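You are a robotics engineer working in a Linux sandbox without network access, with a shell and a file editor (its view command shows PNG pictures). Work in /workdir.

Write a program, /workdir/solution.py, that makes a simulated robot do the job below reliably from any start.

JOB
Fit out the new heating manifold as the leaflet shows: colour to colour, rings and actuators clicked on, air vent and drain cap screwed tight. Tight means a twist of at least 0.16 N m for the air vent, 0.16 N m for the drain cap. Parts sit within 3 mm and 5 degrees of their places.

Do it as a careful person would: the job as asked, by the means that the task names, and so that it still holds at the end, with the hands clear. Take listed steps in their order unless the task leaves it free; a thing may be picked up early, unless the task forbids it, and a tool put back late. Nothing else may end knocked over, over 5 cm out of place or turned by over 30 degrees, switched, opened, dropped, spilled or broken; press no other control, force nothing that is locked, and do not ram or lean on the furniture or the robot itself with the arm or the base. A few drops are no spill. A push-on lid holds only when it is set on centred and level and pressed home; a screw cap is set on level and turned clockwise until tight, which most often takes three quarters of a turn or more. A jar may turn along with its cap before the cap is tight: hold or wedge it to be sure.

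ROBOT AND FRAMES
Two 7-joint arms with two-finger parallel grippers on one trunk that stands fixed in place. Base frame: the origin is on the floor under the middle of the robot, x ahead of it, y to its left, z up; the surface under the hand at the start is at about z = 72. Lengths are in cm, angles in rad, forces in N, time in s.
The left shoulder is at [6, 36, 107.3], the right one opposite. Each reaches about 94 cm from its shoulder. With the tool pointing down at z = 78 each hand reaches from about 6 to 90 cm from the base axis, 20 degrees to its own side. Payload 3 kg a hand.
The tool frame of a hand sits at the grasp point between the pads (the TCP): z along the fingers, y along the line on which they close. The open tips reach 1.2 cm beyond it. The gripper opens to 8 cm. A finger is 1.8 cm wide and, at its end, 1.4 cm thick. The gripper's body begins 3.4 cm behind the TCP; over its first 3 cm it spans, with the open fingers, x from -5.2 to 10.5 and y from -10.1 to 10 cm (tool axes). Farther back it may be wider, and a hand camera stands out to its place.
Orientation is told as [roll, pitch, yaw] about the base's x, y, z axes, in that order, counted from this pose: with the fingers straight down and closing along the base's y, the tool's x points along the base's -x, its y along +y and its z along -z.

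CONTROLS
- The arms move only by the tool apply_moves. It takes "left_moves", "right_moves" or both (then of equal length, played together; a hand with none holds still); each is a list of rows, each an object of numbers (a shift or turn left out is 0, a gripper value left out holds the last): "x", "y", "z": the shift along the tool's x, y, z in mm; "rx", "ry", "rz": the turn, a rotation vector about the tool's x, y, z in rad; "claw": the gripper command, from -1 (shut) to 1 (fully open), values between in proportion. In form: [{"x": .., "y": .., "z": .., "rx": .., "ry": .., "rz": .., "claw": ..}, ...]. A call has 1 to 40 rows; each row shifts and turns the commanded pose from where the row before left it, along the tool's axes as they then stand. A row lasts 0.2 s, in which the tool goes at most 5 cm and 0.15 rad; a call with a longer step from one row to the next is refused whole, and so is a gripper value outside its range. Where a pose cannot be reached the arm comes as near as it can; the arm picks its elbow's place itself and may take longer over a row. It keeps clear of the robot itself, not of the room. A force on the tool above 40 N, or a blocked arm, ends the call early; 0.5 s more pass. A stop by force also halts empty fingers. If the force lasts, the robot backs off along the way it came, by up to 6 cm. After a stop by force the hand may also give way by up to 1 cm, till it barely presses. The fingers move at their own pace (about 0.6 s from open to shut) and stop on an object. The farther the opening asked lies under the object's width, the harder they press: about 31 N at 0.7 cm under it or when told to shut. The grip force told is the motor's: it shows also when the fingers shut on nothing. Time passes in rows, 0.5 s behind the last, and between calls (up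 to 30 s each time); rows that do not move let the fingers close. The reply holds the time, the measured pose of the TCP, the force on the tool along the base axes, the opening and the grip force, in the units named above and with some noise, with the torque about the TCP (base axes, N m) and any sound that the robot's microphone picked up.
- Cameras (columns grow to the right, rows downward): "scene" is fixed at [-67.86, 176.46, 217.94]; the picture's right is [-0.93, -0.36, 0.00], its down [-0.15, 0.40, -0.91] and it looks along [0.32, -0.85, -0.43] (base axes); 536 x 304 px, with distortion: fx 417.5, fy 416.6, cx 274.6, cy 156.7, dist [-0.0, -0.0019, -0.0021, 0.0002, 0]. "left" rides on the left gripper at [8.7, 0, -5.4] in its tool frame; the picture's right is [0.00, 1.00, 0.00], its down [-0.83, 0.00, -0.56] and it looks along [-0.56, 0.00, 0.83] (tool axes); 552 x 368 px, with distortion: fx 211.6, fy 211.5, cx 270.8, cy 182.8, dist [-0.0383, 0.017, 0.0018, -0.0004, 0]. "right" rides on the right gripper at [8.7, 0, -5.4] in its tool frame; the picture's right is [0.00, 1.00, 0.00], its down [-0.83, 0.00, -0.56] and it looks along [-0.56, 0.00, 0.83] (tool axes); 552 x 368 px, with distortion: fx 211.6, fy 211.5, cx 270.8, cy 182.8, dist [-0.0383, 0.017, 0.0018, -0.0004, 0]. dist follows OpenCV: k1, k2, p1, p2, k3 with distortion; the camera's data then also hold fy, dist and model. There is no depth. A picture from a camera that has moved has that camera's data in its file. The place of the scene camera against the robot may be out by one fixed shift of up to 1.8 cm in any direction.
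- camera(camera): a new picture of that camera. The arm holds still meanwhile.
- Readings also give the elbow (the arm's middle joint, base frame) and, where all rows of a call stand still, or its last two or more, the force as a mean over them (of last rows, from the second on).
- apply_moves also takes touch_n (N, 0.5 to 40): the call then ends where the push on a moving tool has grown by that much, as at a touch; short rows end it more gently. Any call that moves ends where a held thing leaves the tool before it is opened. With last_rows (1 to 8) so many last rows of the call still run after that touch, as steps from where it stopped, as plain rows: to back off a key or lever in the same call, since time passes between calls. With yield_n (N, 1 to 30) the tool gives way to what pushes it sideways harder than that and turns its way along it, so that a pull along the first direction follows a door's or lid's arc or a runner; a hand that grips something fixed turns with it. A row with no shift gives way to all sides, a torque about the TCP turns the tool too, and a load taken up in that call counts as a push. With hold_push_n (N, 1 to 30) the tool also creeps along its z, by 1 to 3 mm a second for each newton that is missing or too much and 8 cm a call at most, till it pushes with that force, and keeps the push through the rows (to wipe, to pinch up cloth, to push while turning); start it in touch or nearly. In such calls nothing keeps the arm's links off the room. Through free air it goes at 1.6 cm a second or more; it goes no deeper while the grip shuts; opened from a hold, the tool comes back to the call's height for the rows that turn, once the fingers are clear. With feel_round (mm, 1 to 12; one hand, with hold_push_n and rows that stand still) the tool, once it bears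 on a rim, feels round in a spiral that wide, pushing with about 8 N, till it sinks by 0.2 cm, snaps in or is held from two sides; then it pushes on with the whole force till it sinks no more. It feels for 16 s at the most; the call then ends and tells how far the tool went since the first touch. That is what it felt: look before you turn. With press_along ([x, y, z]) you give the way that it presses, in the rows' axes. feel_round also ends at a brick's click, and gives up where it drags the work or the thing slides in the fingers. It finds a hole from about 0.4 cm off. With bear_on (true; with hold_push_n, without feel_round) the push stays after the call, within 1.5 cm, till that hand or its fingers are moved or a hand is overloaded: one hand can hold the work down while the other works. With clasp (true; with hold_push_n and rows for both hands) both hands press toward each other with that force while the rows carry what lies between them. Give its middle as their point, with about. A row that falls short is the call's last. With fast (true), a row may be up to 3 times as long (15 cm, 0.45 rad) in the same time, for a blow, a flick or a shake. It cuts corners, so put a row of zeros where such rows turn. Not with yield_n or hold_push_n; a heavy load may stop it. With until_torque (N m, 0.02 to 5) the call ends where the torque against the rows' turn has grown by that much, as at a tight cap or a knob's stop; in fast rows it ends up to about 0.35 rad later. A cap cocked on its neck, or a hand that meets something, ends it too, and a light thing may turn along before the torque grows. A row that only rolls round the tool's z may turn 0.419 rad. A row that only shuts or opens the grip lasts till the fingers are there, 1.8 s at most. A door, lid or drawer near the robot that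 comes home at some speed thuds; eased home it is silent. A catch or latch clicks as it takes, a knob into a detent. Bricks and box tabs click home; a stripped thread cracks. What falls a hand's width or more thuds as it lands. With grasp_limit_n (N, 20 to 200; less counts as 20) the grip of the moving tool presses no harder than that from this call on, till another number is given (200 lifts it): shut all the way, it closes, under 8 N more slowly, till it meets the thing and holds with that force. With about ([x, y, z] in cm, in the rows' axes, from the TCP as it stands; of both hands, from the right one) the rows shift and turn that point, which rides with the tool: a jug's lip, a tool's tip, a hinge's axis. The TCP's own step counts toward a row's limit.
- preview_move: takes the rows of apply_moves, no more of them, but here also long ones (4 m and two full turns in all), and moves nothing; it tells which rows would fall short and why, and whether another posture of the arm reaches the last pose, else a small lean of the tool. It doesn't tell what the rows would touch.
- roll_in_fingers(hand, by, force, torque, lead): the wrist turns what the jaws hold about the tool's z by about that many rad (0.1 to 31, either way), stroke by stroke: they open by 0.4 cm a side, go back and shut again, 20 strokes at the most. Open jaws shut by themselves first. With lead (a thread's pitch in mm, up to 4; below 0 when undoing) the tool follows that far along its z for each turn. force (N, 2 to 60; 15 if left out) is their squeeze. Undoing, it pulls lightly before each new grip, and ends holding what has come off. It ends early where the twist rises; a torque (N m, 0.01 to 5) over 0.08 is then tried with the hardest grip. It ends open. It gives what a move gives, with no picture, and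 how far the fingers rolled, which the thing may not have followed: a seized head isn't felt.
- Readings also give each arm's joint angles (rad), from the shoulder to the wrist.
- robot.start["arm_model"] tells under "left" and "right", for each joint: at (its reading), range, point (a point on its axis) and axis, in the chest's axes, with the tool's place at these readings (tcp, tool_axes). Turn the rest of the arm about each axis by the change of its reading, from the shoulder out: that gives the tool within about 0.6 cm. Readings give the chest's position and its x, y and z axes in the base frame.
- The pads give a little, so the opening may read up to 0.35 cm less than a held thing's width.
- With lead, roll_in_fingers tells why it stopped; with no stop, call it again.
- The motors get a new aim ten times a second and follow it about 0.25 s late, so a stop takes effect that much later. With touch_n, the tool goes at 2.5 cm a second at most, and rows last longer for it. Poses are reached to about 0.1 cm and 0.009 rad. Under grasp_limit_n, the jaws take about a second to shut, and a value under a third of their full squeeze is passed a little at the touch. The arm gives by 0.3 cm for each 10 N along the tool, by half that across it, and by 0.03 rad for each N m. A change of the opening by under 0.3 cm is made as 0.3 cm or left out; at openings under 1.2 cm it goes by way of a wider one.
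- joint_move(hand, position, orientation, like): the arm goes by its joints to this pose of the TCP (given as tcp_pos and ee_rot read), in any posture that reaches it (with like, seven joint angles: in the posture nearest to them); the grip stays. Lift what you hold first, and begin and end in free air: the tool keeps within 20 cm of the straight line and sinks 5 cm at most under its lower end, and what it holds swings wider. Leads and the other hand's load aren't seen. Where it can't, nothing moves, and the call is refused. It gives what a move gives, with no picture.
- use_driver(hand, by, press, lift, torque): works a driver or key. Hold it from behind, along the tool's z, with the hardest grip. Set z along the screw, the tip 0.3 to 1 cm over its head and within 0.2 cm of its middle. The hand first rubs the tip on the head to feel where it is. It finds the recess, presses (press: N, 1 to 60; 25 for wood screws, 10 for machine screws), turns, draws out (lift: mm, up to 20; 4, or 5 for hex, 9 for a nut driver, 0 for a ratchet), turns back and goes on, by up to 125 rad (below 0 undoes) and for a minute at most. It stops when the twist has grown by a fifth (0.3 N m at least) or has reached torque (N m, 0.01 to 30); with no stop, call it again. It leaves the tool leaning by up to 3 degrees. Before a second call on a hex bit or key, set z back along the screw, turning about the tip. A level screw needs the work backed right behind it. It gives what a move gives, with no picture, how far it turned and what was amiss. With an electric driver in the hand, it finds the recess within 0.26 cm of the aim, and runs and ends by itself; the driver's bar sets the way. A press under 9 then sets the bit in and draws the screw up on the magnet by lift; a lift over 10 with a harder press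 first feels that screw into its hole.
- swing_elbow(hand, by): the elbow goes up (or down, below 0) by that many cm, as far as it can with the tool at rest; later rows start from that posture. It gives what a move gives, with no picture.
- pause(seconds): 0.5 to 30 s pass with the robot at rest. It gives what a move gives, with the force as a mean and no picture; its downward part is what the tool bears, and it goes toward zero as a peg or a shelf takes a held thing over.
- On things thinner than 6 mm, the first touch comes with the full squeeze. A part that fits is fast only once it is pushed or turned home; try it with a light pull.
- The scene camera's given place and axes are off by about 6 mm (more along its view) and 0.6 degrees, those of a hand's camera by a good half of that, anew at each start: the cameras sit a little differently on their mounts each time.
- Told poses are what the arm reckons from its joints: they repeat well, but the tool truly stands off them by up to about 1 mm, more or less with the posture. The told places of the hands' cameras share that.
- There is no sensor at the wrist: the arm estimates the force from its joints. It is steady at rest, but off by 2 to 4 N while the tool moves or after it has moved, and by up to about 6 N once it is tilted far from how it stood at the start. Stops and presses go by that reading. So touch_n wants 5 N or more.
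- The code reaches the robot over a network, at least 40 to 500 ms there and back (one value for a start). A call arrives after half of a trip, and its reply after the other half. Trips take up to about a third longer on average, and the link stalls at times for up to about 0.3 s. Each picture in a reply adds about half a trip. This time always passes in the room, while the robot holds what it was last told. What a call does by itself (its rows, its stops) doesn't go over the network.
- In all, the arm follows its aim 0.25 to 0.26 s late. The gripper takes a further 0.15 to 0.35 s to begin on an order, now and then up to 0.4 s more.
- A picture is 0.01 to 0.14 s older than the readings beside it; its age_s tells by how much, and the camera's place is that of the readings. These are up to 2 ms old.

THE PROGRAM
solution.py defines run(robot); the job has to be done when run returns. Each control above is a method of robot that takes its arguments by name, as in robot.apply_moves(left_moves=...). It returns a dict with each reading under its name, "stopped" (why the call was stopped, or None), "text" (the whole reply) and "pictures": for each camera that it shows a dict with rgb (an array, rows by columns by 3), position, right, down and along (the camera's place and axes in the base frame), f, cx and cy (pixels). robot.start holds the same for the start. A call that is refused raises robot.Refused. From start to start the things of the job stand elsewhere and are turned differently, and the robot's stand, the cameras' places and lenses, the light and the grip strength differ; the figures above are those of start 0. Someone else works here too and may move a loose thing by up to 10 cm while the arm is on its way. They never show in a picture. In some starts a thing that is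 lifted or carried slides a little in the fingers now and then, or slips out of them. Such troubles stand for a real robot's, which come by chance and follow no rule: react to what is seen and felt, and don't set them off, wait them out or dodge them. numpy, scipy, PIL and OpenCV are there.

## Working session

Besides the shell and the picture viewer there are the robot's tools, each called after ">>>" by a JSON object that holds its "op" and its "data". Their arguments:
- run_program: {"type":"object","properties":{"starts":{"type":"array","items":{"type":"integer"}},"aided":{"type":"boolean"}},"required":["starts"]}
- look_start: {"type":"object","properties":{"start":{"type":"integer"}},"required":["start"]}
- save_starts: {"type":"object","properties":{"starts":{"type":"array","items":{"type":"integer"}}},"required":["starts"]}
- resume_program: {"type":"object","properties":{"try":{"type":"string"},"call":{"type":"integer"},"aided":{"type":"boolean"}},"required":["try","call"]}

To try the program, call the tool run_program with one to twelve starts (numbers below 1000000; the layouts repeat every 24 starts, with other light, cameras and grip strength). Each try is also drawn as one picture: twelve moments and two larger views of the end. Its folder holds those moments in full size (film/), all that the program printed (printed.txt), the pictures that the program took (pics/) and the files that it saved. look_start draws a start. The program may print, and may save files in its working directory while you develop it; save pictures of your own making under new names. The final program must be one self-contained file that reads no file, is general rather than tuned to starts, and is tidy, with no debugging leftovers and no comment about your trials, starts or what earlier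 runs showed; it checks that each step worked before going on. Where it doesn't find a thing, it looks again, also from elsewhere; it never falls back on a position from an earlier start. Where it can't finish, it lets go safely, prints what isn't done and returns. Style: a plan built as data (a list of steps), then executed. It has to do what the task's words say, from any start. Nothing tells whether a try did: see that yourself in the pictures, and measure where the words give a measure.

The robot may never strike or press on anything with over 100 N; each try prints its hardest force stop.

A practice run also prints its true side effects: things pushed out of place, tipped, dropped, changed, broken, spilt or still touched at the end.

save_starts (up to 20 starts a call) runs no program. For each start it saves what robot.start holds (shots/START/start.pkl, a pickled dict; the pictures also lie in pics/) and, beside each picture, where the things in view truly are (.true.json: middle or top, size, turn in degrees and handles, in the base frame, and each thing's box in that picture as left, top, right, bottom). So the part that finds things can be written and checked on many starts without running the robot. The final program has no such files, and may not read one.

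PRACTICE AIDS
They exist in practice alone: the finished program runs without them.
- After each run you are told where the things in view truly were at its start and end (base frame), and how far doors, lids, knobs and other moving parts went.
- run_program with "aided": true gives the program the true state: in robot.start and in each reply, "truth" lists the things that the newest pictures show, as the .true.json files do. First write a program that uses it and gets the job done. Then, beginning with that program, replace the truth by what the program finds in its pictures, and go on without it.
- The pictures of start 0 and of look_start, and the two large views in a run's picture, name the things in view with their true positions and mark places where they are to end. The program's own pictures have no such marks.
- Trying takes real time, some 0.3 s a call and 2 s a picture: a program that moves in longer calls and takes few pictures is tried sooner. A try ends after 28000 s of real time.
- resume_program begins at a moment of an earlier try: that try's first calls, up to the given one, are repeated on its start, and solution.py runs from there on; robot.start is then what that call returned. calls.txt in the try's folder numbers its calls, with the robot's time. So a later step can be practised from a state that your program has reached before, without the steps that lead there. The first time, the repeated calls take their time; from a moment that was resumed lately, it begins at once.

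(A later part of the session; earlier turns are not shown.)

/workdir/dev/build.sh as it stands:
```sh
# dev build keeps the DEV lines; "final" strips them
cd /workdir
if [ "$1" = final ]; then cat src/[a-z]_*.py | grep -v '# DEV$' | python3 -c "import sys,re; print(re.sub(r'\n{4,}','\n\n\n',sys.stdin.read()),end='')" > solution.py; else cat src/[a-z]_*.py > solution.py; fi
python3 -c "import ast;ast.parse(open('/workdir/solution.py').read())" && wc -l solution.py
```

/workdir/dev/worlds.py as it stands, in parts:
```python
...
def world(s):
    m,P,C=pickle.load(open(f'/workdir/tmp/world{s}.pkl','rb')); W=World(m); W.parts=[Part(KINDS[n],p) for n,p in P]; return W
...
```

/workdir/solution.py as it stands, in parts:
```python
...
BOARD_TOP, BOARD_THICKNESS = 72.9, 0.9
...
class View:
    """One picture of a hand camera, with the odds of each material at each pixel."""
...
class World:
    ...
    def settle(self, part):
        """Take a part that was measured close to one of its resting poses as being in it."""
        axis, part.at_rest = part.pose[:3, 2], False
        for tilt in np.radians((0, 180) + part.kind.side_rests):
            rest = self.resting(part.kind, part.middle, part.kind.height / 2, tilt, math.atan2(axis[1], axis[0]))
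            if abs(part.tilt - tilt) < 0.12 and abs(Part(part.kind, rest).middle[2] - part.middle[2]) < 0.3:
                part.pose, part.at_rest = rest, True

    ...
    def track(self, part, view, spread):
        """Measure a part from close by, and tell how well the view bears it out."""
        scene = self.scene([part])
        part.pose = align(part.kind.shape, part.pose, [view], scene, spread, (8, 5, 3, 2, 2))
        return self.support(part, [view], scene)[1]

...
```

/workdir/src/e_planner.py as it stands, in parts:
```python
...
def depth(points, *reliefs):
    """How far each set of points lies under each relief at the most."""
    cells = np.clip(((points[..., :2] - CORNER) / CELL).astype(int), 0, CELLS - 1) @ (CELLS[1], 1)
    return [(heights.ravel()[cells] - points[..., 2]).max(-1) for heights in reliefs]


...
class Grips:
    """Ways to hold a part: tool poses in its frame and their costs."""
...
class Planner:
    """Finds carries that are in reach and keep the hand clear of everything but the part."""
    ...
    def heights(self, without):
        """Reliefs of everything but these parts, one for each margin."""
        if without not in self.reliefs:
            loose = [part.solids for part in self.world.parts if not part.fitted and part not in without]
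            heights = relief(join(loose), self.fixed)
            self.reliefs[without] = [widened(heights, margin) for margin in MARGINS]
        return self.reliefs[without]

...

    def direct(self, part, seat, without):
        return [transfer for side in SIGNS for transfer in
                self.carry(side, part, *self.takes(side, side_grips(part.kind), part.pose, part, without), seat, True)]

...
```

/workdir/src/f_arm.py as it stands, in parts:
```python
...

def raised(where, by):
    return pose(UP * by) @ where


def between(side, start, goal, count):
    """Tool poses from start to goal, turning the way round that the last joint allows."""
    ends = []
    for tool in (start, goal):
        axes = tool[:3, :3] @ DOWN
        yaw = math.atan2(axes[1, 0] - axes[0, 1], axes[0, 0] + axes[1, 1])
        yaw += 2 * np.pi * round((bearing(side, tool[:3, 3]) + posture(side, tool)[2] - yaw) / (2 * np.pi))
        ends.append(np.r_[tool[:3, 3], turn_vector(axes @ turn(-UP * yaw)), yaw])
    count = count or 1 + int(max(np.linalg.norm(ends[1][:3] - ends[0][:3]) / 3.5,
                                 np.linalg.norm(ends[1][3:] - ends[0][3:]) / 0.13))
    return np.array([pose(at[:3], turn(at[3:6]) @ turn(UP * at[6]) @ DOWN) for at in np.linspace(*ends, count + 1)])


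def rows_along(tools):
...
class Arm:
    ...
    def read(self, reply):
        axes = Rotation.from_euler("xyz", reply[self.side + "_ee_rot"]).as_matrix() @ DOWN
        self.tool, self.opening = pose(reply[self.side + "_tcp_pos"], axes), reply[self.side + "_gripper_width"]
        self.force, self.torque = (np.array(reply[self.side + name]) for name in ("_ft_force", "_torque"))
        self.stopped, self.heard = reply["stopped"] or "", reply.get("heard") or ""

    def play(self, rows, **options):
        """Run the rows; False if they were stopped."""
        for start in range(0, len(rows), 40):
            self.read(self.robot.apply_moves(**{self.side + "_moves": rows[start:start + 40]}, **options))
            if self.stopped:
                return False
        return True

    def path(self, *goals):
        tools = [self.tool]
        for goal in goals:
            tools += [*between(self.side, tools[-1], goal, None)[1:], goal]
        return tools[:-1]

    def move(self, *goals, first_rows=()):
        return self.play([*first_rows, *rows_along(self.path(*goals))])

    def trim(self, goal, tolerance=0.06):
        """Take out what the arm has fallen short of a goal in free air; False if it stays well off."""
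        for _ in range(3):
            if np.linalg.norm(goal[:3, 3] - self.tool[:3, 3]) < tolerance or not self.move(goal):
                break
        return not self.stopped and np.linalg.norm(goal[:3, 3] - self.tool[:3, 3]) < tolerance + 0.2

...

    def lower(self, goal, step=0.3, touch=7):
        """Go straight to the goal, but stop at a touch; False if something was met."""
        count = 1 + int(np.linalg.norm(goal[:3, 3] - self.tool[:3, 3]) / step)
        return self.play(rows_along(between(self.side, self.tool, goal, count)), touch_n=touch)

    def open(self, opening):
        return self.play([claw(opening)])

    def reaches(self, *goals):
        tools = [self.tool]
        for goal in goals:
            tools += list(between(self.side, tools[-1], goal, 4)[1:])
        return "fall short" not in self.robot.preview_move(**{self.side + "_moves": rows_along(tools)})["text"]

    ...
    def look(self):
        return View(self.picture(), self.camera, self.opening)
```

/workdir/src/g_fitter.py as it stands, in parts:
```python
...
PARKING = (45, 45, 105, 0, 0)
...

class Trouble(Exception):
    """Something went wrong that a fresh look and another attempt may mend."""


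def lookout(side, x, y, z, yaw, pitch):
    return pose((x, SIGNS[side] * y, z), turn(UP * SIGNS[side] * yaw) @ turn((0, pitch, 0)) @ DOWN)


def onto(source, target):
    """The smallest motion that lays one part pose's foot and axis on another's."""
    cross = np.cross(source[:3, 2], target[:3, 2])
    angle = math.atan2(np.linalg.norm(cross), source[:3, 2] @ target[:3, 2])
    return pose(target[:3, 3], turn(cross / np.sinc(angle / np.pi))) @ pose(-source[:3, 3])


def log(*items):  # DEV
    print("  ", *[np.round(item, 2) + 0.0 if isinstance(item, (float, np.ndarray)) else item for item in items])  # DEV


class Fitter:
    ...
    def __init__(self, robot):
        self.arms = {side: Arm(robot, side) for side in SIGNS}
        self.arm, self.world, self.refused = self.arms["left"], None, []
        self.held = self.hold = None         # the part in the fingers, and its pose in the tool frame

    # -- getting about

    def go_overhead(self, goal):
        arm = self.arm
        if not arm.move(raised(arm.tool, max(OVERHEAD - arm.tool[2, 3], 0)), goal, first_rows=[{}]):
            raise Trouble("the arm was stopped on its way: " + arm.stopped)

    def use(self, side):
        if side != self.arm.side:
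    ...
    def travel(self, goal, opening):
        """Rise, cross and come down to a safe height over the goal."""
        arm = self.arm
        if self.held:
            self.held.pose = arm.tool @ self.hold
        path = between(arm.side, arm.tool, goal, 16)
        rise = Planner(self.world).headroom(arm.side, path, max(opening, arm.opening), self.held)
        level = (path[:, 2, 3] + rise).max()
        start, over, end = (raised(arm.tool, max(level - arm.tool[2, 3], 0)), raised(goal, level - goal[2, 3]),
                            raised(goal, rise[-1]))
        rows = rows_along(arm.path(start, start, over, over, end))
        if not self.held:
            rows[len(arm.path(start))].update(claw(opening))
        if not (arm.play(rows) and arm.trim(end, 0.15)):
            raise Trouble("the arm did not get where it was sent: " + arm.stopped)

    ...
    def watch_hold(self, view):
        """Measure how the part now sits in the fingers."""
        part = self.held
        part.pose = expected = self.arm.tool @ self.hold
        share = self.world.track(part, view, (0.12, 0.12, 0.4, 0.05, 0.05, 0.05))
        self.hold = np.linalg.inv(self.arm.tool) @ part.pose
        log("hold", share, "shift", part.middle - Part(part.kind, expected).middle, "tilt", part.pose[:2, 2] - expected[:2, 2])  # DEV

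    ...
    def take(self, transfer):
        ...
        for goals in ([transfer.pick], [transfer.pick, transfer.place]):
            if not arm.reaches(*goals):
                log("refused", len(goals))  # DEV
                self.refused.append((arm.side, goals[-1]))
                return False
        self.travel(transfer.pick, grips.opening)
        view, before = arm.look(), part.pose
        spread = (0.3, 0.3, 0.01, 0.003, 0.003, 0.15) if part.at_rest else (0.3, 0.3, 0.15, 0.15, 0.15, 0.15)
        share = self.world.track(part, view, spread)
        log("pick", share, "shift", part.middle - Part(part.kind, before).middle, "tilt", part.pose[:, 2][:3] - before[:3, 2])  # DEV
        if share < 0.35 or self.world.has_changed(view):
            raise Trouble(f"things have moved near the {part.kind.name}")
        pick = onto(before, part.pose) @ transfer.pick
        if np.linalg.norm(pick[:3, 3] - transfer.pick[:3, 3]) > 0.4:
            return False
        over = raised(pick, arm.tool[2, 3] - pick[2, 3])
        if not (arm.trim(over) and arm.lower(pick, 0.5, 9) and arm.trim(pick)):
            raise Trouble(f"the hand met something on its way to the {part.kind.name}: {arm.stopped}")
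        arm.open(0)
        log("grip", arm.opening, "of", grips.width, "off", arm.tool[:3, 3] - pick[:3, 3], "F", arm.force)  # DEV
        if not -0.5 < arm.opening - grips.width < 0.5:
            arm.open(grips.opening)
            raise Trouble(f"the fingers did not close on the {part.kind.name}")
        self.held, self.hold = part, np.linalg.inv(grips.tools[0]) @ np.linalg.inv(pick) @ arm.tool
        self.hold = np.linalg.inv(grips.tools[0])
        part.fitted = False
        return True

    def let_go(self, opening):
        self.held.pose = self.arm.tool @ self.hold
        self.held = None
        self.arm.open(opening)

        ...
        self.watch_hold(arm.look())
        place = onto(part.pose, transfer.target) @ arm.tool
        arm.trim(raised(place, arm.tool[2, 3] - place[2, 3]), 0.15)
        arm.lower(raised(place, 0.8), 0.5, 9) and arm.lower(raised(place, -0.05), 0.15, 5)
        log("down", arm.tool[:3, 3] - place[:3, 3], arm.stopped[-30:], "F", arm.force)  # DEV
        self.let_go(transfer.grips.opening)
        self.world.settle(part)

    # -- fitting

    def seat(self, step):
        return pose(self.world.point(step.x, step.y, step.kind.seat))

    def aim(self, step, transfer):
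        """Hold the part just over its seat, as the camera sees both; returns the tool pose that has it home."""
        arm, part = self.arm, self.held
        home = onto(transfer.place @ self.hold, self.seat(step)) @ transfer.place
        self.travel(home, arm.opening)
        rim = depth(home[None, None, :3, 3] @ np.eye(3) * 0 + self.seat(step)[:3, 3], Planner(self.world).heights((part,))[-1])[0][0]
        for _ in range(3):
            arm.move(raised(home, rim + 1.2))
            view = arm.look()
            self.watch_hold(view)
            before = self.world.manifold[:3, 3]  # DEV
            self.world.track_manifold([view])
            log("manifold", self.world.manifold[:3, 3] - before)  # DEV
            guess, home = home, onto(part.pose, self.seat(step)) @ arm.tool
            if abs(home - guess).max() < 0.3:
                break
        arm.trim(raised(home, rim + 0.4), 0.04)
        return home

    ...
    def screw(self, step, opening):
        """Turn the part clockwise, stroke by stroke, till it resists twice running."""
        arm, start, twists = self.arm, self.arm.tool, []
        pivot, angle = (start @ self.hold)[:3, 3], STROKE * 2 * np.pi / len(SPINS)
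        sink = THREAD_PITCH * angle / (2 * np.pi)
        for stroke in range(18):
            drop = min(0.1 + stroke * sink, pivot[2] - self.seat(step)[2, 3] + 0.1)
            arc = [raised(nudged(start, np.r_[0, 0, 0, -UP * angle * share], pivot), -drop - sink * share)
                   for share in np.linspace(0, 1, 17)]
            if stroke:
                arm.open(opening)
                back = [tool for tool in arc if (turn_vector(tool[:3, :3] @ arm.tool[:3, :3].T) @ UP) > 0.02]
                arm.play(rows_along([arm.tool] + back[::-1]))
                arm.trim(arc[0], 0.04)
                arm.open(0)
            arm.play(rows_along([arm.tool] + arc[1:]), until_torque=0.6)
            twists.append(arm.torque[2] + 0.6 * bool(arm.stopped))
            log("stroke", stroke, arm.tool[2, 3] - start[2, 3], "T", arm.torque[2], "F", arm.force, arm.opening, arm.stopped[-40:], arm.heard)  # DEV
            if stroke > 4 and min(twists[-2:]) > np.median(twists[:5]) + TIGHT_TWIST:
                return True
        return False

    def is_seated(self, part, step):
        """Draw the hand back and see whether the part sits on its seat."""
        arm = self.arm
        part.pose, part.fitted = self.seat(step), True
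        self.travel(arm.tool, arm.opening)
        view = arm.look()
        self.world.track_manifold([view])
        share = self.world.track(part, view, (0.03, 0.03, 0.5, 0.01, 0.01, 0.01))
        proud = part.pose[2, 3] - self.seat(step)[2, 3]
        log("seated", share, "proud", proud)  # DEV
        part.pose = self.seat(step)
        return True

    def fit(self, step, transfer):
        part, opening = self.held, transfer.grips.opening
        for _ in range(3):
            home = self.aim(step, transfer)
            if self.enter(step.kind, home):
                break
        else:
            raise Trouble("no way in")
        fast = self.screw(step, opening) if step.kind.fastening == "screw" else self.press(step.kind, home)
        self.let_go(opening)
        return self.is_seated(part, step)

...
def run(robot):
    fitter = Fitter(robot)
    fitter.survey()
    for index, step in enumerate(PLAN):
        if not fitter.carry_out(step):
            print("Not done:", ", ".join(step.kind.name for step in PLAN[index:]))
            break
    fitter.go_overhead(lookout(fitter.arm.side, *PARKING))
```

```bash
cd /workdir; cp solution.py tmp/solution_v1.py; python3 - <<'E'
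p='src/f_arm.py'; s=open(p).read()
s=s.replace('''def raised(where, by):''','''class Trouble(Exception):
    """Something went wrong that a fresh look and another attempt may mend."""


def raised(where, by):''')
s=s.replace('''def between(side, start, goal, count):
    """Tool poses from start to goal, turning the way round that the last joint allows."""''','''def between(side, start, goal, step=3.5, count=None):
    """Tool poses from start to goal, turning the way round that the last joint allows."""''')
s=s.replace("[:3]) / 3.5,","[:3]) / step,")
s=s.replace("between(self.side, tools[-1], goal, None)[1:]","between(self.side, tools[-1], goal)[1:]")
s=s.replace("between(self.side, tools[-1], goal, 4)","between(self.side, tools[-1], goal, count=4)")
s=s.replace('''        count = 1 + int(np.linalg.norm(goal[:3, 3] - self.tool[:3, 3]) / step)
        return self.play(rows_along(between(self.side, self.tool, goal, count)), touch_n=touch)''','''        return self.play(rows_along(between(self.side, self.tool, goal, step)), touch_n=touch)''')
s=s.replace("def lower(self, goal, step=0.3, touch=7)","def lower(self, goal, step=0.5, touch=9)")
s=s.replace('''            if self.stopped:
                return False
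''','''            if "left the tool" in self.stopped:
                raise Trouble("the part slipped out of the fingers")
            if self.stopped:
                return False
''')
s=s.replace('''    def move(self, *goals, first_rows=()):
        return self.play([*first_rows, *rows_along(self.path(*goals))])''','''    def move(self, *goals):
        return self.play(rows_along(self.path(*goals)))''')
s=s.replace('''        return View(self.picture(), self.camera, self.opening)''','''        self.last = self.picture()  # DEV
        return View(self.last, self.camera, self.opening)  # DEV
        return View(self.picture(), self.camera, self.opening)''')
open(p,'w').write(s)

p='src/e_planner.py'; s=open(p).read()
s=s.replace('''    def direct(self''','''    def rim(self, part, seat):
        """How high over the seat the part's foot has to be to clear what it is to slide into or over."""
        return depth(seat[None, :3, 3], self.heights((part,))[-1])[0]

    def direct(self''')
open(p,'w').write(s)

p='src/g_fitter.py'; s=open(p).read()
s=s.replace('''class Trouble(Exception):
    """Something went wrong that a fresh look and another attempt may mend."""


''','')
s=s.replace(", goal, first_rows=[{}]):",", goal):")
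s=s.replace("between(arm.side, arm.tool, goal, 16)","between(arm.side, arm.tool, goal, count=16)")
s=s.replace('''        self.held = self.hold = None         # the part in the fingers, and its pose in the tool frame
''','''        self.held = self.hold = None         # the part in the fingers, and its pose in the tool frame
        self.grips = None

    def record(self, what, part, expected):  # DEV
        import pickle  # DEV
        picture = dict(self.arm.last, rgb=cv2.imencode(".jpg", self.arm.last["rgb"], [1, 97])[1])  # DEV
        camera = self.arm.camera  # DEV
        with open("record.pkl", "ab") as file:  # DEV
            pickle.dump(dict(what=what, picture=picture, camera=(camera.mount, camera.fix, camera.wood), opening=self.arm.opening, tool=self.arm.tool, side=self.arm.side, kind=part.kind.name, expected=expected, manifold=self.world.manifold, others=[(p.kind.name, p.pose, p.fitted) for p in self.world.parts if p is not part]), file)  # DEV
''')
s=s.replace('''        part.pose = expected = self.arm.tool @ self.hold
''','''        part.pose = expected = self.arm.tool @ self.hold
        self.record("hold", part, expected)  # DEV
''')
s=s.replace('''        share = self.world.track(part, view, spread)
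''','''        self.record("pick", part, before)  # DEV
        share = self.world.track(part, view, spread)
''')
s=s.replace("arm.lower(pick, 0.5, 9)","arm.lower(pick)")
s=s.replace('''        self.held, self.hold = part, np.linalg.inv(grips.tools[0]) @ np.linalg.inv(pick) @ arm.tool
        self.hold = np.linalg.inv(grips.tools[0])
''','''        self.held, self.hold, self.grips = part, np.linalg.inv(grips.tools[0]), grips
''')
old=s[s.index("    def let_go(self"):s.index("    # -- fitting")]
new='''    def let_go(self):
        self.held.pose = self.arm.tool @ self.hold
        self.held = None
        self.arm.open(self.grips.opening)

    def set_down(self, transfer):
        arm, part = self.arm, self.held
        self.travel(transfer.place, arm.opening)
        self.watch_hold(arm.look())
        place = onto(part.pose, transfer.target) @ arm.tool
        arm.trim(raised(place, arm.tool[2, 3] - place[2, 3]), 0.15)
        if arm.lower(raised(place, 0.8)):
            arm.lower(raised(place, -0.05), 0.15, 5)
        log("down", arm.tool[:3, 3] - place[:3, 3], arm.stopped[-30:], "F", arm.force)  # DEV
        self.let_go()
        self.world.settle(part)

    def free_hand(self):
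        """After a trouble: if the part is still in the fingers, set it down where there is room."""
        arm, part = self.arm, self.held
        if part and abs(arm.opening - self.grips.width) < 0.5 and "left the tool" not in arm.stopped:
            planner = Planner(self.world)
            grips = Grips(np.linalg.inv(self.hold)[None], np.zeros(1), self.grips.width, self.grips.opening)
            transfers = (planner.set_down(arm.side, part, grips, [arm.tool])
                         or planner.set_down(arm.side, part, grips, [arm.tool], lying=True))
            try:
                if transfers:
                    self.set_down(min(transfers, key=cheapest))
                else:
                    arm.lower(raised(arm.tool, BOARD_TOP - arm.tool[2, 3]), 0.3, 6)
            except Trouble as trouble:
                print(f"{part.kind.name}: {trouble}")
        if self.held:
            self.let_go()

'''
s=s.replace(old,new)
old=s[s.index("        rim = depth("):s.index("            view = arm.look()\n            self.watch_hold(view)")]
s=s.replace(old,'''        rim = Planner(self.world).rim(part, self.seat(step))
        for _ in range(3):
            arm.lower(raised(home, rim + 1.2))
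''')
s=s.replace('''        share = self.world.track(part, view, (0.03, 0.03, 0.5, 0.01, 0.01, 0.01))
''','''        self.record("seated", part, part.pose)  # DEV
        share = self.world.track(part, view, (0.03, 0.03, 0.5, 0.01, 0.01, 0.01))
''')
s=s.replace("self.let_go(opening)","self.let_go()")
s=s.replace('''                if self.held:
                    self.let_go(6)
''','''                self.free_hand()
''')
s=s.replace("arm.stopped[-40:], arm.heard","arm.stopped[11:60], arm.heard")
s=s.replace('''    fitter.go_overhead(lookout(fitter.arm.side, *PARKING))
''','''    fitter.go_overhead(lookout(fitter.arm.side, *PARKING))
    print("\\n" * 1500)  # DEV
''')
open(p,'w').write(s)
E
bash dev/build.sh
```

```text
1368 solution.py
```

>>> {"op": "run_program", "data": {"starts": [4,7,9,12,16,25]}}

```text
start 4: the program ran to its end; ended at 1736 s after 776 calls; force stops 0; side effects: hm meter on the floor; picture: runs/015_start4/film.png
truly, at the start (base frame, cm): valve insert middle [66.7, 23.3, 74.4], turned -15.0 degrees; flow meter middle [68.3, -8.7, 75.7], turned -13.0 degrees; valve insert middle [71.4, 23.0, 74.4], turned -90.0 degrees; flow meter middle [71.2, -31.9, 75.7], turned 68.0 degrees; valve insert middle [76.3, 23.9, 74.4], turned -45.0 degrees; flow meter middle [71.9, -28.0, 75.7], turned 176.0 degrees; valve insert middle [90.6, 26.5, 73.0], turned 96.0 degrees; flow meter middle [85.0, -23.0, 75.7], turned -90.0 degrees; blue thermometer middle [66.1, 38.5, 74.3], turned -139.0 degrees; red thermometer middle [83.5, 47.0, 73.4], turned 150.0 degrees; red actuator middle [77.7, -39.6, 74.8], turned 12.0 degrees; locking ring middle [63.8, 31.1, 73.7], turned 35.0 degrees; yellow actuator middle [65.4, -18.4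, 74.8], turned 11.0 degrees; locking ring middle [71.4, 29.8, 73.7], turned -90.0 degrees; green actuator middle [85.0, -36.6, 75.5], turned -90.0 degrees; locking ring middle [78.2, 29.8, 73.7], turned -90.0 degrees
truly, at the end (base frame, cm): valve insert middle [66.7, 23.3, 74.4], turned -15.0 degrees; flow meter middle [82.9, 6.9, 80.2], turned 15.0 degrees; valve insert middle [71.4, 23.0, 74.4], turned -90.0 degrees; flow meter middle [82.8, 1.9, 80.2], turned 102.0 degrees; valve insert middle [76.3, 23.9, 74.4], turned -46.0 degrees; flow meter middle [52.8, -0.6, 1.0], turned -56.0 degrees; valve insert middle [90.6, 26.5, 73.0], turned 96.0 degrees; flow meter middle [63.2, 12.4, 73.9], turned -117.0 degrees; red actuator middle [77.8, -39.3, 74.8], turned 88.0 degrees; locking ring middle [63.8, 31.1, 73.7], turned 34.0 degrees; yellow actuator middle [65.4, -18.1, 74.8], turned 85.0 degrees; locking ring middle [71.4, 29.8, 73.7], turned -90.0 degrees; green actuator middle [85.0, -36.6, 75.5], turned -90.0 degrees; locking ring middle [78.2, 29.8, 73.7], turned -90.0 degrees; blue actuator middle [77.1, -32.6, 74.8], turned -160.0 degrees; locking ring middle [83.4, 26.2, 73.7], turned -129.0 degrees
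1  0.02 -0.03] F [-1.3 -0.6 -0.9]
   hold 0.4 shift [ 0.03 -0.03 -0.05] tilt [ 0.   -0.01]
   down [ 0.09  0.08 -0.07]  F [-2.4 -0.3 -0.9]
   >> flow meter left [64.85  6.25 73.84] [67.3   4.88 73.91] 5.04 lean 0.26 0.26
   pick 0.67 shift [-0.05  0.22 -0.12] tilt [-0.01 -0.02 -0.04]
   grip 1.2 of 1.2 off [-0.02 -0.01 -0.04] F [-0.9 -0.1 -0.1]
   hold 0.41 shift [ 0.05 -0.01  0.01] tilt [-0.01 -0.02]
   down [-0.03  0.02 -0.01]  F [-0.2 -1.2 -0.5]
   >> flow meter left [64.74  6.2  73.85] [65.92 11.08 73.91] 5.21 lean 0.56 7.5
   pick 0.67 shift [0.07 0.36 0.  ] tilt [-0.01 -0.02  0.  ]
   grip 1.17 of 1.2 off [ 0.08 -0.08 -0.02] F [-0.4  1.4 -3. ]
   hold 0.5 shift [ 0.05 -0.04 -0.26] tilt [0. 0.]
   down [ 0.    0.01 -0.06]  F [ 0.5 -0.3 -0.4]
Not done: flow meter, flow meter, locking ring, locking ring, locking ring, locking ring, valve insert, valve insert, valve insert, valve insert, red actuator, yellow actuator, green actuator, blue actuator, red thermometer, blue thermometer

start 7: the program ran to its end; ended at 1610 s after 887 calls; force stops 0; side effects: none; picture: runs/015_start7/film.png
truly, at the start (base frame, cm): valve insert middle [91.3, 24.4, 73.5], turned -46.0 degrees; flow meter middle [61.5, -14.0, 75.7], turned 93.0 degrees; valve insert middle [90.2, 19.7, 73.5], turned -172.0 degrees; flow meter middle [72.5, -30.3, 75.7], turned 78.0 degrees; valve insert middle [82.4, 16.3, 74.4], turned 7.0 degrees; flow meter middle [67.7, -28.7, 75.7], turned -36.0 degrees; valve insert middle [82.3, 21.0, 74.4], turned 167.0 degrees; flow meter middle [85.0, -28.0, 75.7], turned -90.0 degrees; blue thermometer middle [63.2, 34.6, 74.3], turned -110.0 degrees; red thermometer middle [77.6, 40.9, 73.4], turned 132.0 degrees; red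 actuator middle [78.2, -41.6, 75.5], turned -90.0 degrees; locking ring middle [74.1, 16.5, 73.7], turned -75.0 degrees; yellow actuator middle [62.6, -34.6, 74.8], turned -128.0 degrees; locking ring middle [71.4, 24.8, 73.7], turned -90.0 degrees; green actuator middle [85.0, -41.6, 75.5], turned -90.0 degrees; locking ring middle [68.7, 18.6, 73.7], turned -130.0 degrees
truly, at the end (base frame, cm): valve insert middle [91.3, 24.4, 73.5], turned -46.0 degrees; flow meter middle [82.8, 1.9, 80.2], turned 124.0 degrees; valve insert middle [90.2, 19.7, 73.5], turned -172.0 degrees; flow meter middle [82.8, -3.0, 80.2], turned 65.0 degrees; valve insert middle [82.4, 16.3, 74.4], turned 7.0 degrees; flow meter middle [63.2, 5.3, 75.7], turned 70.0 degrees; valve insert middle [82.3, 21.0, 74.4], turned 167.0 degrees; blue thermometer middle [63.2, 34.6, 74.3], turned -110.0 degrees; red thermometer middle [77.6, 40.9, 73.4], turned 132.0 degrees; red actuator middle [78.2, -41.6, 75.5], turned -90.0 degrees; locking ring middle [74.1, 16.5, 73.7], turned -75.0 degrees; yellow actuator middle [62.8, -34.7, 74.8], turned -38.0 degrees; locking ring middle [71.4, 24.8, 73.7], turned -90.0 degrees; green actuator middle [85.0, -41.6, 75.5], turned -90.0 degrees; locking ring middle [68.7, 18.6, 73.7], turned -130.0 degrees; blue actuator middle [68.6, -41.8, 74.8], turned -24.0 degrees
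truly, parts that move: soap bar drawer slides from 0 (shut) to 270 (open) mm: 0 at the start, 0 to 0 on the way, 0 at the end
low meter right [63.27  5.22 75.74] seat 0.38 lean 15.0 15.0
   pick 0.71 shift [ 0.03 -0.06  0.  ] tilt [0. 0. 0.]
   grip 1.16 of 1.2 off [-0.04 -0.03  0.02] F [-2.4  0.   1.2]
flow meter: the arm did not get where it was sent: 
   hold 0.42 shift [0.04 0.1  0.01] tilt [-0.01 -0.05]
   down [0.01 0.01 0.06]  F [-1.2 -0.2  3.4]
   survey [78.85 -5.53 72.89] missing []
   >> flow meter right [63.27  5.26 75.74] seat 0.38 lean 15.0 15.0
   pick 0.64 shift [ 0.04 -0.03  0.  ] tilt [0. 0. 0.]
   grip 1.22 of 1.2 off [ 0.    0.05 -0.01] F [-2.2 -1.1 -0.2]
flow meter: the arm did not get where it was sent: 
   hold 0.45 shift [ 0.02  0.08 -0.05] tilt [ 0.   -0.04]
   down [-0.09 -0.02 -0.03]  F [ 0.5 -0.2  0. ]
   survey [78.85 -5.53 72.89] missing []
Not done: flow meter, flow meter, locking ring, locking ring, locking ring, locking ring, valve insert, valve insert, valve insert, valve insert, red actuator, yellow actuator, green actuator, blue actuator, red thermometer, blue thermometer

start 9: the program ran to its end; ended at 1592 s after 988 calls; force stops 0; side effects: none; picture: runs/015_start9/film.png
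truly, at the start (base frame, cm): valve insert middle [64.6, 23.0, 74.4], turned -90.0 degrees; flow meter middle [64.3, -4.6, 75.7], turned 130.0 degrees; valve insert middle [84.0, 27.6, 74.4], turned 27.0 degrees; flow meter middle [69.6, -26.2, 75.7], turned 165.0 degrees; valve insert middle [88.5, 31.9, 74.4], turned -178.0 degrees; flow meter middle [69.5, -32.2, 75.7], turned 5.0 degrees; valve insert middle [81.7, 20.9, 74.4], turned -23.0 degrees; flow meter middle [83.1, -24.3, 75.7], turned 6.0 degrees; blue thermometer middle [69.9, 33.6, 74.3], turned -157.0 degrees; red thermometer middle [75.5, 42.2, 73.8], turned -177.0 degrees; red actuator middle [79.3, -37.5, 74.8], turned 54.0 degrees; locking ring middle [64.6, 29.8, 73.7], turned -90.0 degrees; yellow actuator middle [64.5, -34.8, 74.8], turned 42.0 degrees; locking ring middle [70.0, 27.3, 73.7], turned 40.0 degrees; green actuator middle [85.0, -36.6, 75.5], turned -90.0 degrees; locking ring middle [76.6, 25.2, 73.7], turned -126.0 degrees
truly, at the end (base frame, cm): flow meter middle [82.8, 6.9, 80.2], turned 155.0 degrees; flow meter middle [82.8, 1.9, 80.2], turned 151.0 degrees; flow meter middle [82.8, -8.1, 80.2], turned -4.0 degrees; flow meter middle [82.8, -3.1, 80.2], turned -6.0 degrees; blue thermometer middle [74.8, 13.0, 78.7], turned -170.0 degrees; red thermometer middle [82.9, 12.9, 78.7], turned 64.0 degrees; red actuator middle [74.8, 6.9, 80.6], turned 112.0 degrees; locking ring middle [82.8, -3.1, 79.7], turned -134.0 degrees; yellow actuator middle [74.8, 1.9, 80.6], turned 109.0 degrees; locking ring middle [82.8, 6.9, 79.7], turned 41.0 degrees; green actuator middle [74.8, -3.1, 80.6], turned -54.0 degrees; locking ring middle [82.8, 1.9, 79.7], turned -118.0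 degrees; blue actuator middle [74.8, -8.1, 80.6], turned -77.0 degrees; locking ring middle [82.8, -8.1, 79.7], turned 9.0 degrees; air vent middle [82.7, -14.1, 80.5], turned 120.0 degrees; drain cap middle [74.7, -14.1, 78.8], turned -83.0 degrees
truly, parts that move: soap bar drawer slides from 0 (shut) to 270 (open) mm: 0 at the start, 0 to 0 on the way, 0 at the end
own [-0.04  0.01  0.  ]  F [ 0.5 -1.3  1.3]
   >> red thermometer left [63.36 11.99 74.74] seat 3.71 lean 45.0 45.0
   pick 0.73 shift [0.39 0.48 0.  ] tilt [ 0.   -0.01  0.  ]
   >> red thermometer left [63.75 12.47 74.73] seat 3.71 lean 45.0 45.0
   pick 0.75 shift [ 0.01 -0.01  0.  ] tilt [ 0.   -0.01  0.  ]
   grip 3.46 of 3.5 off [ 0.   -0.02  0.02] F [ 2.2 -0.6 -2.8]
   hold 0.39 shift [-0.07 -0.07 -0.05] tilt [0. 0.]
   manifold [ 0.1  -0.22  0.02]
   touch 4.54 [-0.09  0.08] F [0.6 0.6 0.3] 
   press 4.49 load [ 1.4 -1.9 27.8] sent [-0.3   0.04 -1.75]  
   seated 0.64 proud 0.15
   >> blue thermometer left [69.95 33.54 74.31] seat 0.0 lean 0.26 0.26
   pick 0.74 shift [0.05 0.01 0.  ] tilt [0. 0. 0.]
   grip 3.5 of 3.5 off [0.18 0.14 0.19] F [ 1.   4.2 12.3]
   hold 0.46 shift [-0.03 -0.01 -0.06] tilt [0.01 0.03]
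   manifold [-0.03  0.3   0.  ]
   touch 4.52 [0.   0.01] F [ 1.  -2.3  2.2] 
   press 4.5 load [-3.1  1.9 19.9] sent [-0.22  0.07 -1.25]  
   seated 0.47 proud 0.07

start 12: the program ran to its end; ended at 2301 s after 1095 calls; force stops 0; side effects: none; picture: runs/015_start12/film.png
truly, at the start (base frame, cm): valve insert middle [62.5, 34.3, 74.4], turned 118.0 degrees; flow meter middle [67.9, 2.4, 75.7], turned 110.0 degrees; valve insert middle [88.0, 39.9, 74.4], turned 139.0 degrees; flow meter middle [71.4, -13.0, 75.7], turned -90.0 degrees; valve insert middle [72.1, 35.3, 74.4], turned -16.0 degrees; flow meter middle [78.2, -13.0, 75.7], turned -90.0 degrees; valve insert middle [92.7, 36.3, 73.5], turned -120.0 degrees; flow meter middle [73.7, -21.6, 75.7], turned 45.0 degrees; blue thermometer middle [67.4, 24.9, 74.3], turned -104.0 degrees; red thermometer middle [82.5, 55.5, 73.4], turned 1.0 degrees; red actuator middle [78.2, -26.6, 75.5], turned -90.0 degrees; locking ring middle [62.2, 41.4, 73.7], turned -23.0 degrees; yellow actuator middle [62.1, -27.3, 74.8], turned -62.0 degrees; locking ring middle [68.9, 39.6, 73.7], turned 8.0 degrees; green actuator middle [83.9, -26.3, 74.8], turned 28.0 degrees; locking ring middle [78.2, 39.8, 73.7], turned -90.0 degrees
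truly, at the end (base frame, cm): flow meter middle [82.9, 16.9, 80.2], turned 116.0 degrees; flow meter middle [82.8, 11.9, 80.2], turned -94.0 degrees; flow meter middle [82.9, 6.9, 80.2], turned -104.0 degrees; flow meter middle [82.9, 1.9, 80.2], turned 34.0 degrees; blue thermometer middle [75.0, 23.0, 78.7], turned -102.0 degrees; red thermometer middle [83.0, 22.8, 78.7], turned -47.0 degrees; red actuator middle [74.9, 16.9, 80.6], turned -58.0 degrees; locking ring middle [82.9, 11.9, 79.7], turned -28.0 degrees; yellow actuator middle [74.9, 11.9, 80.6], turned -124.0 degrees; locking ring middle [82.9, 16.9, 79.7], turned -18.0 degrees; green actuator middle [74.8, 6.9, 80.6], turned 108.0 degrees; locking ring middle [82.8, 6.9, 79.7], turned -107.0 degrees; blue actuator middle [74.8, 1.9, 80.6], turned -75.0 degrees; locking ring middle [82.8, 1.9, 79.7], turned 26.0 degrees; air vent middle [82.8, -4.1, 80.5], turned -138.0 degrees; drain cap middle [74.8, -4.1, 78.8], turned 116.0 degrees
ilt [0.02 0.02]
   manifold [-0.02 -0.06  0.  ]
   touch 5.44 [-0.01  0.06] F [-1.5  0.   0.9] 
   press 5.3 load [-3.3  0.9 20.4] sent [-0.25  0.09 -1.5 ] snap 
   seated 0.77 proud 0.12
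   >> red thermometer left [82.58 55.39 73.39] seat 0.1 lean 7.5 7.5
   pick 0.81 shift [0.11 0.02 0.  ] tilt [0. 0. 0.]
   grip 3.48 of 3.5 off [0.03 0.03 0.05] F [ 0.7 -0.3 -1.4]
   hold 0.56 shift [0.   0.06 0.14] tilt [-0.01  0.  ]
   manifold [-0.15 -0.05  0.  ]
   touch 4.63 [0.01 0.  ] F [ 1.1 -0.7  4.2] 
   press 4.49 load [-1.1  0.  27.4] sent [-0.33  0.05 -1.75]  
   seated 0.64 proud 0.19
   >> blue thermometer left [67.37 24.82 74.29] seat 0.0 lean 0.26 0.26
   pick 0.79 shift [ 0.16 -0.07  0.  ] tilt [0. 0. 0.]
   grip 3.51 of 3.5 off [-0.02 -0.02 -0.04] F [-0.6  0.2 -0.2]
   hold 0.44 shift [-0.02  0.02  0.16] tilt [-0.01  0.03]
   manifold [0.13 0.05 0.  ]
   touch 4.58 [0. 0.] F [-2.  -0.6  4.2] 
   press 4.49 load [-3.   1.7 26.2] sent [-0.23  0.06 -1.5 ]  
   seated 0.48 proud 0.09

start 16: the program ran to its end; ended at 1644 s after 942 calls; force stops 0; side effects: none; picture: runs/015_start16/film.png
truly, at the start (base frame, cm): valve insert middle [65.5, 20.2, 74.4], turned -161.0 degrees; flow meter middle [64.4, 2.8, 75.7], turned -65.0 degrees; valve insert middle [92.5, 24.3, 73.0], turned 27.0 degrees; flow meter middle [71.4, -28.0, 75.7], turned -90.0 degrees; valve insert middle [78.2, 18.0, 74.4], turned -90.0 degrees; flow meter middle [83.8, -32.0, 75.7], turned -5.0 degrees; valve insert middle [85.0, 18.0, 74.4], turned -90.0 degrees; flow meter middle [85.0, -28.0, 75.7], turned -90.0 degrees; blue thermometer middle [60.8, 30.1, 74.3], turned -108.0 degrees; red thermometer middle [84.1, 40.1, 73.4], turned -70.0 degrees; red actuator middle [78.2, -38.4, 74.8], turned -29.0 degrees; locking ring middle [64.6, 24.8, 73.7], turned -90.0 degrees; yellow actuator middle [64.7, -16.4, 74.8], turned -14.0 degrees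; locking ring middle [71.4, 24.8, 73.7], turned -90.0 degrees; green actuator middle [85.0, -41.6, 75.5], turned -90.0 degrees; locking ring middle [76.7, 22.6, 73.7], turned 52.0 degrees
truly, at the end (base frame, cm): flow meter middle [82.9, 1.9, 80.2], turned -39.0 degrees; flow meter middle [82.9, -2.9, 80.2], turned -108.0 degrees; flow meter middle [82.9, -7.9, 80.2], turned 6.0 degrees; flow meter middle [82.9, -13.0, 80.2], turned -84.0 degrees; blue thermometer middle [74.9, 8.0, 78.7], turned -117.0 degrees; red thermometer middle [82.9, 8.1, 78.7], turned -100.0 degrees; red actuator middle [74.9, 2.0, 80.6], turned 123.0 degrees; locking ring middle [82.9, -3.0, 79.7], turned -81.0 degrees; yellow actuator middle [74.9, -3.0, 80.6], turned 90.0 degrees; locking ring middle [82.9, -8.0, 79.7], turned -96.0 degrees; green actuator middle [74.9, -8.0, 80.6], turned -75.0 degrees; locking ring middle [82.9, 2.0, 79.7], turned 48.0 degrees; blue actuator middle [74.9, -13.0, 80.6], turned -110.0 degrees; locking ring middle [82.9, -13.0, 79.7], turned -161.0 degrees; air vent middle [82.9, -19.0, 80.5], turned 110.0 degrees; drain cap middle [74.9, -19.0, 78.8], turned 5.0 degrees
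5 -0.08]
   manifold [0.05 0.09 0.  ]
   touch 5.19 [0.05 0.  ] F [-3.8 -1.1  3.2] 
   press 5.05 load [-2.8 -3.  16.3] sent [-0.17 -0.05 -1.  ] snap 
   seated 0.85 proud -0.04
   >> red thermometer left [84.26 40.05 73.41] seat 0.86 lean 22.5 22.5
   pick 0.8 shift [-0.1   0.05  0.  ] tilt [0. 0. 0.]
   grip 3.47 of 3.5 off [-0.02  0.04  0.08] F [ 0.7 -0.8  0.7]
   hold 0.52 shift [ 0.03 -0.03 -0.12] tilt [ 0.01 -0.01]
   manifold [ 0.02 -0.01 -0.01]
   touch 4.39 [0.06 0.04] F [ 0.8 -1.5  2.1] 
   press 4.38 load [-1.4 -0.3 18.8] sent [-0.18  0.02 -1.25]  
   seated 0.54 proud 0.03
   >> blue thermometer left [60.91 30.09 74.31] seat 0.0 lean 0.26 0.26
   pick 0.77 shift [-0.03  0.04  0.  ] tilt [0. 0. 0.]
   grip 3.48 of 3.5 off [-0.03  0.05 -0.05] F [ 0.7 -0.9  0.8]
   hold 0.44 shift [0.04 0.05 0.11] tilt [-0.01  0.01]
   manifold [0.06 0.1  0.  ]
   touch 4.53 [-0.01 -0.04] F [0.9 0.2 2.6] 
   press 4.4 load [-3.1 -0.6 29.2] sent [-0.42  0.16 -2.  ]  
   seated 0.48 proud 0.15

start 25: the program ran to its end; ended at 2335 s after 1174 calls; force stops 0; side effects: none; picture: runs/015_start25/film.png
truly, at the start (base frame, cm): valve insert middle [66.6, 23.8, 74.4], turned -99.0 degrees; flow meter middle [65.4, -32.8, 75.7], turned 108.0 degrees; valve insert middle [71.3, 26.8, 74.4], turned 147.0 degrees; flow meter middle [71.4, -23.0, 75.7], turned -90.0 degrees; valve insert middle [79.1, 26.4, 74.4], turned -4.0 degrees; flow meter middle [76.3, -25.5, 75.7], turned 64.0 degrees; valve insert middle [83.1, 24.1, 74.4], turned 56.0 degrees; flow meter middle [85.0, -23.0, 75.7], turned -90.0 degrees; blue thermometer middle [61.9, 18.8, 74.3], turned -89.0 degrees; red thermometer middle [78.5, 38.5, 74.3], turned -24.0 degrees; red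 actuator middle [78.2, -36.6, 75.5], turned -90.0 degrees; locking ring middle [62.4, 31.2, 73.7], turned 44.0 degrees; yellow actuator middle [64.0, -8.7, 74.8], turned 101.0 degrees; locking ring middle [90.2, 25.1, 73.3], turned -119.0 degrees; green actuator middle [85.0, -36.6, 75.5], turned -90.0 degrees; locking ring middle [79.9, 31.1, 73.7], turned 14.0 degrees
truly, at the end (base frame, cm): flow meter middle [62.0, -31.4, 75.7], turned 107.0 degrees; valve insert middle [71.3, 26.8, 74.4], turned 147.0 degrees; flow meter middle [62.6, -12.0, 75.7], turned -85.0 degrees; valve insert middle [79.1, 26.4, 74.4], turned -4.0 degrees; flow meter middle [82.7, 6.5, 80.2], turned 112.0 degrees; valve insert middle [83.1, 24.1, 74.4], turned 56.0 degrees; red thermometer middle [78.5, 38.5, 74.3], turned -24.0 degrees; red actuator middle [78.2, -36.6, 75.5], turned -90.0 degrees; yellow actuator middle [65.7, -2.4, 74.8], turned 163.0 degrees; locking ring middle [90.2, 25.0, 73.3], turned -119.0 degrees; green actuator middle [85.0, -36.6, 75.5], turned -90.0 degrees; locking ring middle [79.9, 31.1, 73.7], turned 14.0 degrees; blue actuator middle [70.8, -35.4, 74.8], turned 126.0 degrees; locking ring middle [91.5, 30.9, 72.8], turned -19.0 degrees; air vent middle [82.1, -14.4, 80.5], turned 122.0 degrees; drain cap middle [74.1, -14.2, 78.8], turned 30.0 degrees
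truly, parts that move: soap bar drawer slides from 0 (shut) to 270 (open) mm: 0 at the start, 0 to 0 on the way, 0 at the end
 0.  ] tilt [0. 0. 0.]
flow meter: things have moved near the flow meter
   survey [78.51 -0.79 72.87] missing []
   >> flow meter right [ 84.99 -23.04  75.72] seat 1.06 lean 22.5 22.5
   pick 0.2 shift [-0.03 -0.01  0.  ] tilt [0. 0. 0.]
flow meter: things have moved near the flow meter
   survey [78.51 -0.79 72.87] missing []
   >> flow meter right [ 71.42 -23.01  75.72] seat 1.06 lean 22.5 22.5
   pick 0.46 shift [-0.09 -0.09  0.  ] tilt [0. 0. 0.]
   grip 1.17 of 1.2 off [ 0.02 -0.01 -0.01] F [ 0.7  2.6 -1.1]
flow meter: the arm did not get where it was sent: 
   hold 0.33 shift [0.02 0.01 0.06] tilt [-0.04 -0.07]
   down [-0.03  0.01  0.08] , as far along as the tool got F [-0.8  0.9 -0.4]
   survey [78.51 -0.79 72.87] missing []
Not done: flow meter, flow meter, flow meter, locking ring, locking ring, locking ring, locking ring, valve insert, valve insert, valve insert, valve insert, red actuator, yellow actuator, green actuator, blue actuator, red thermometer, blue thermometer
```

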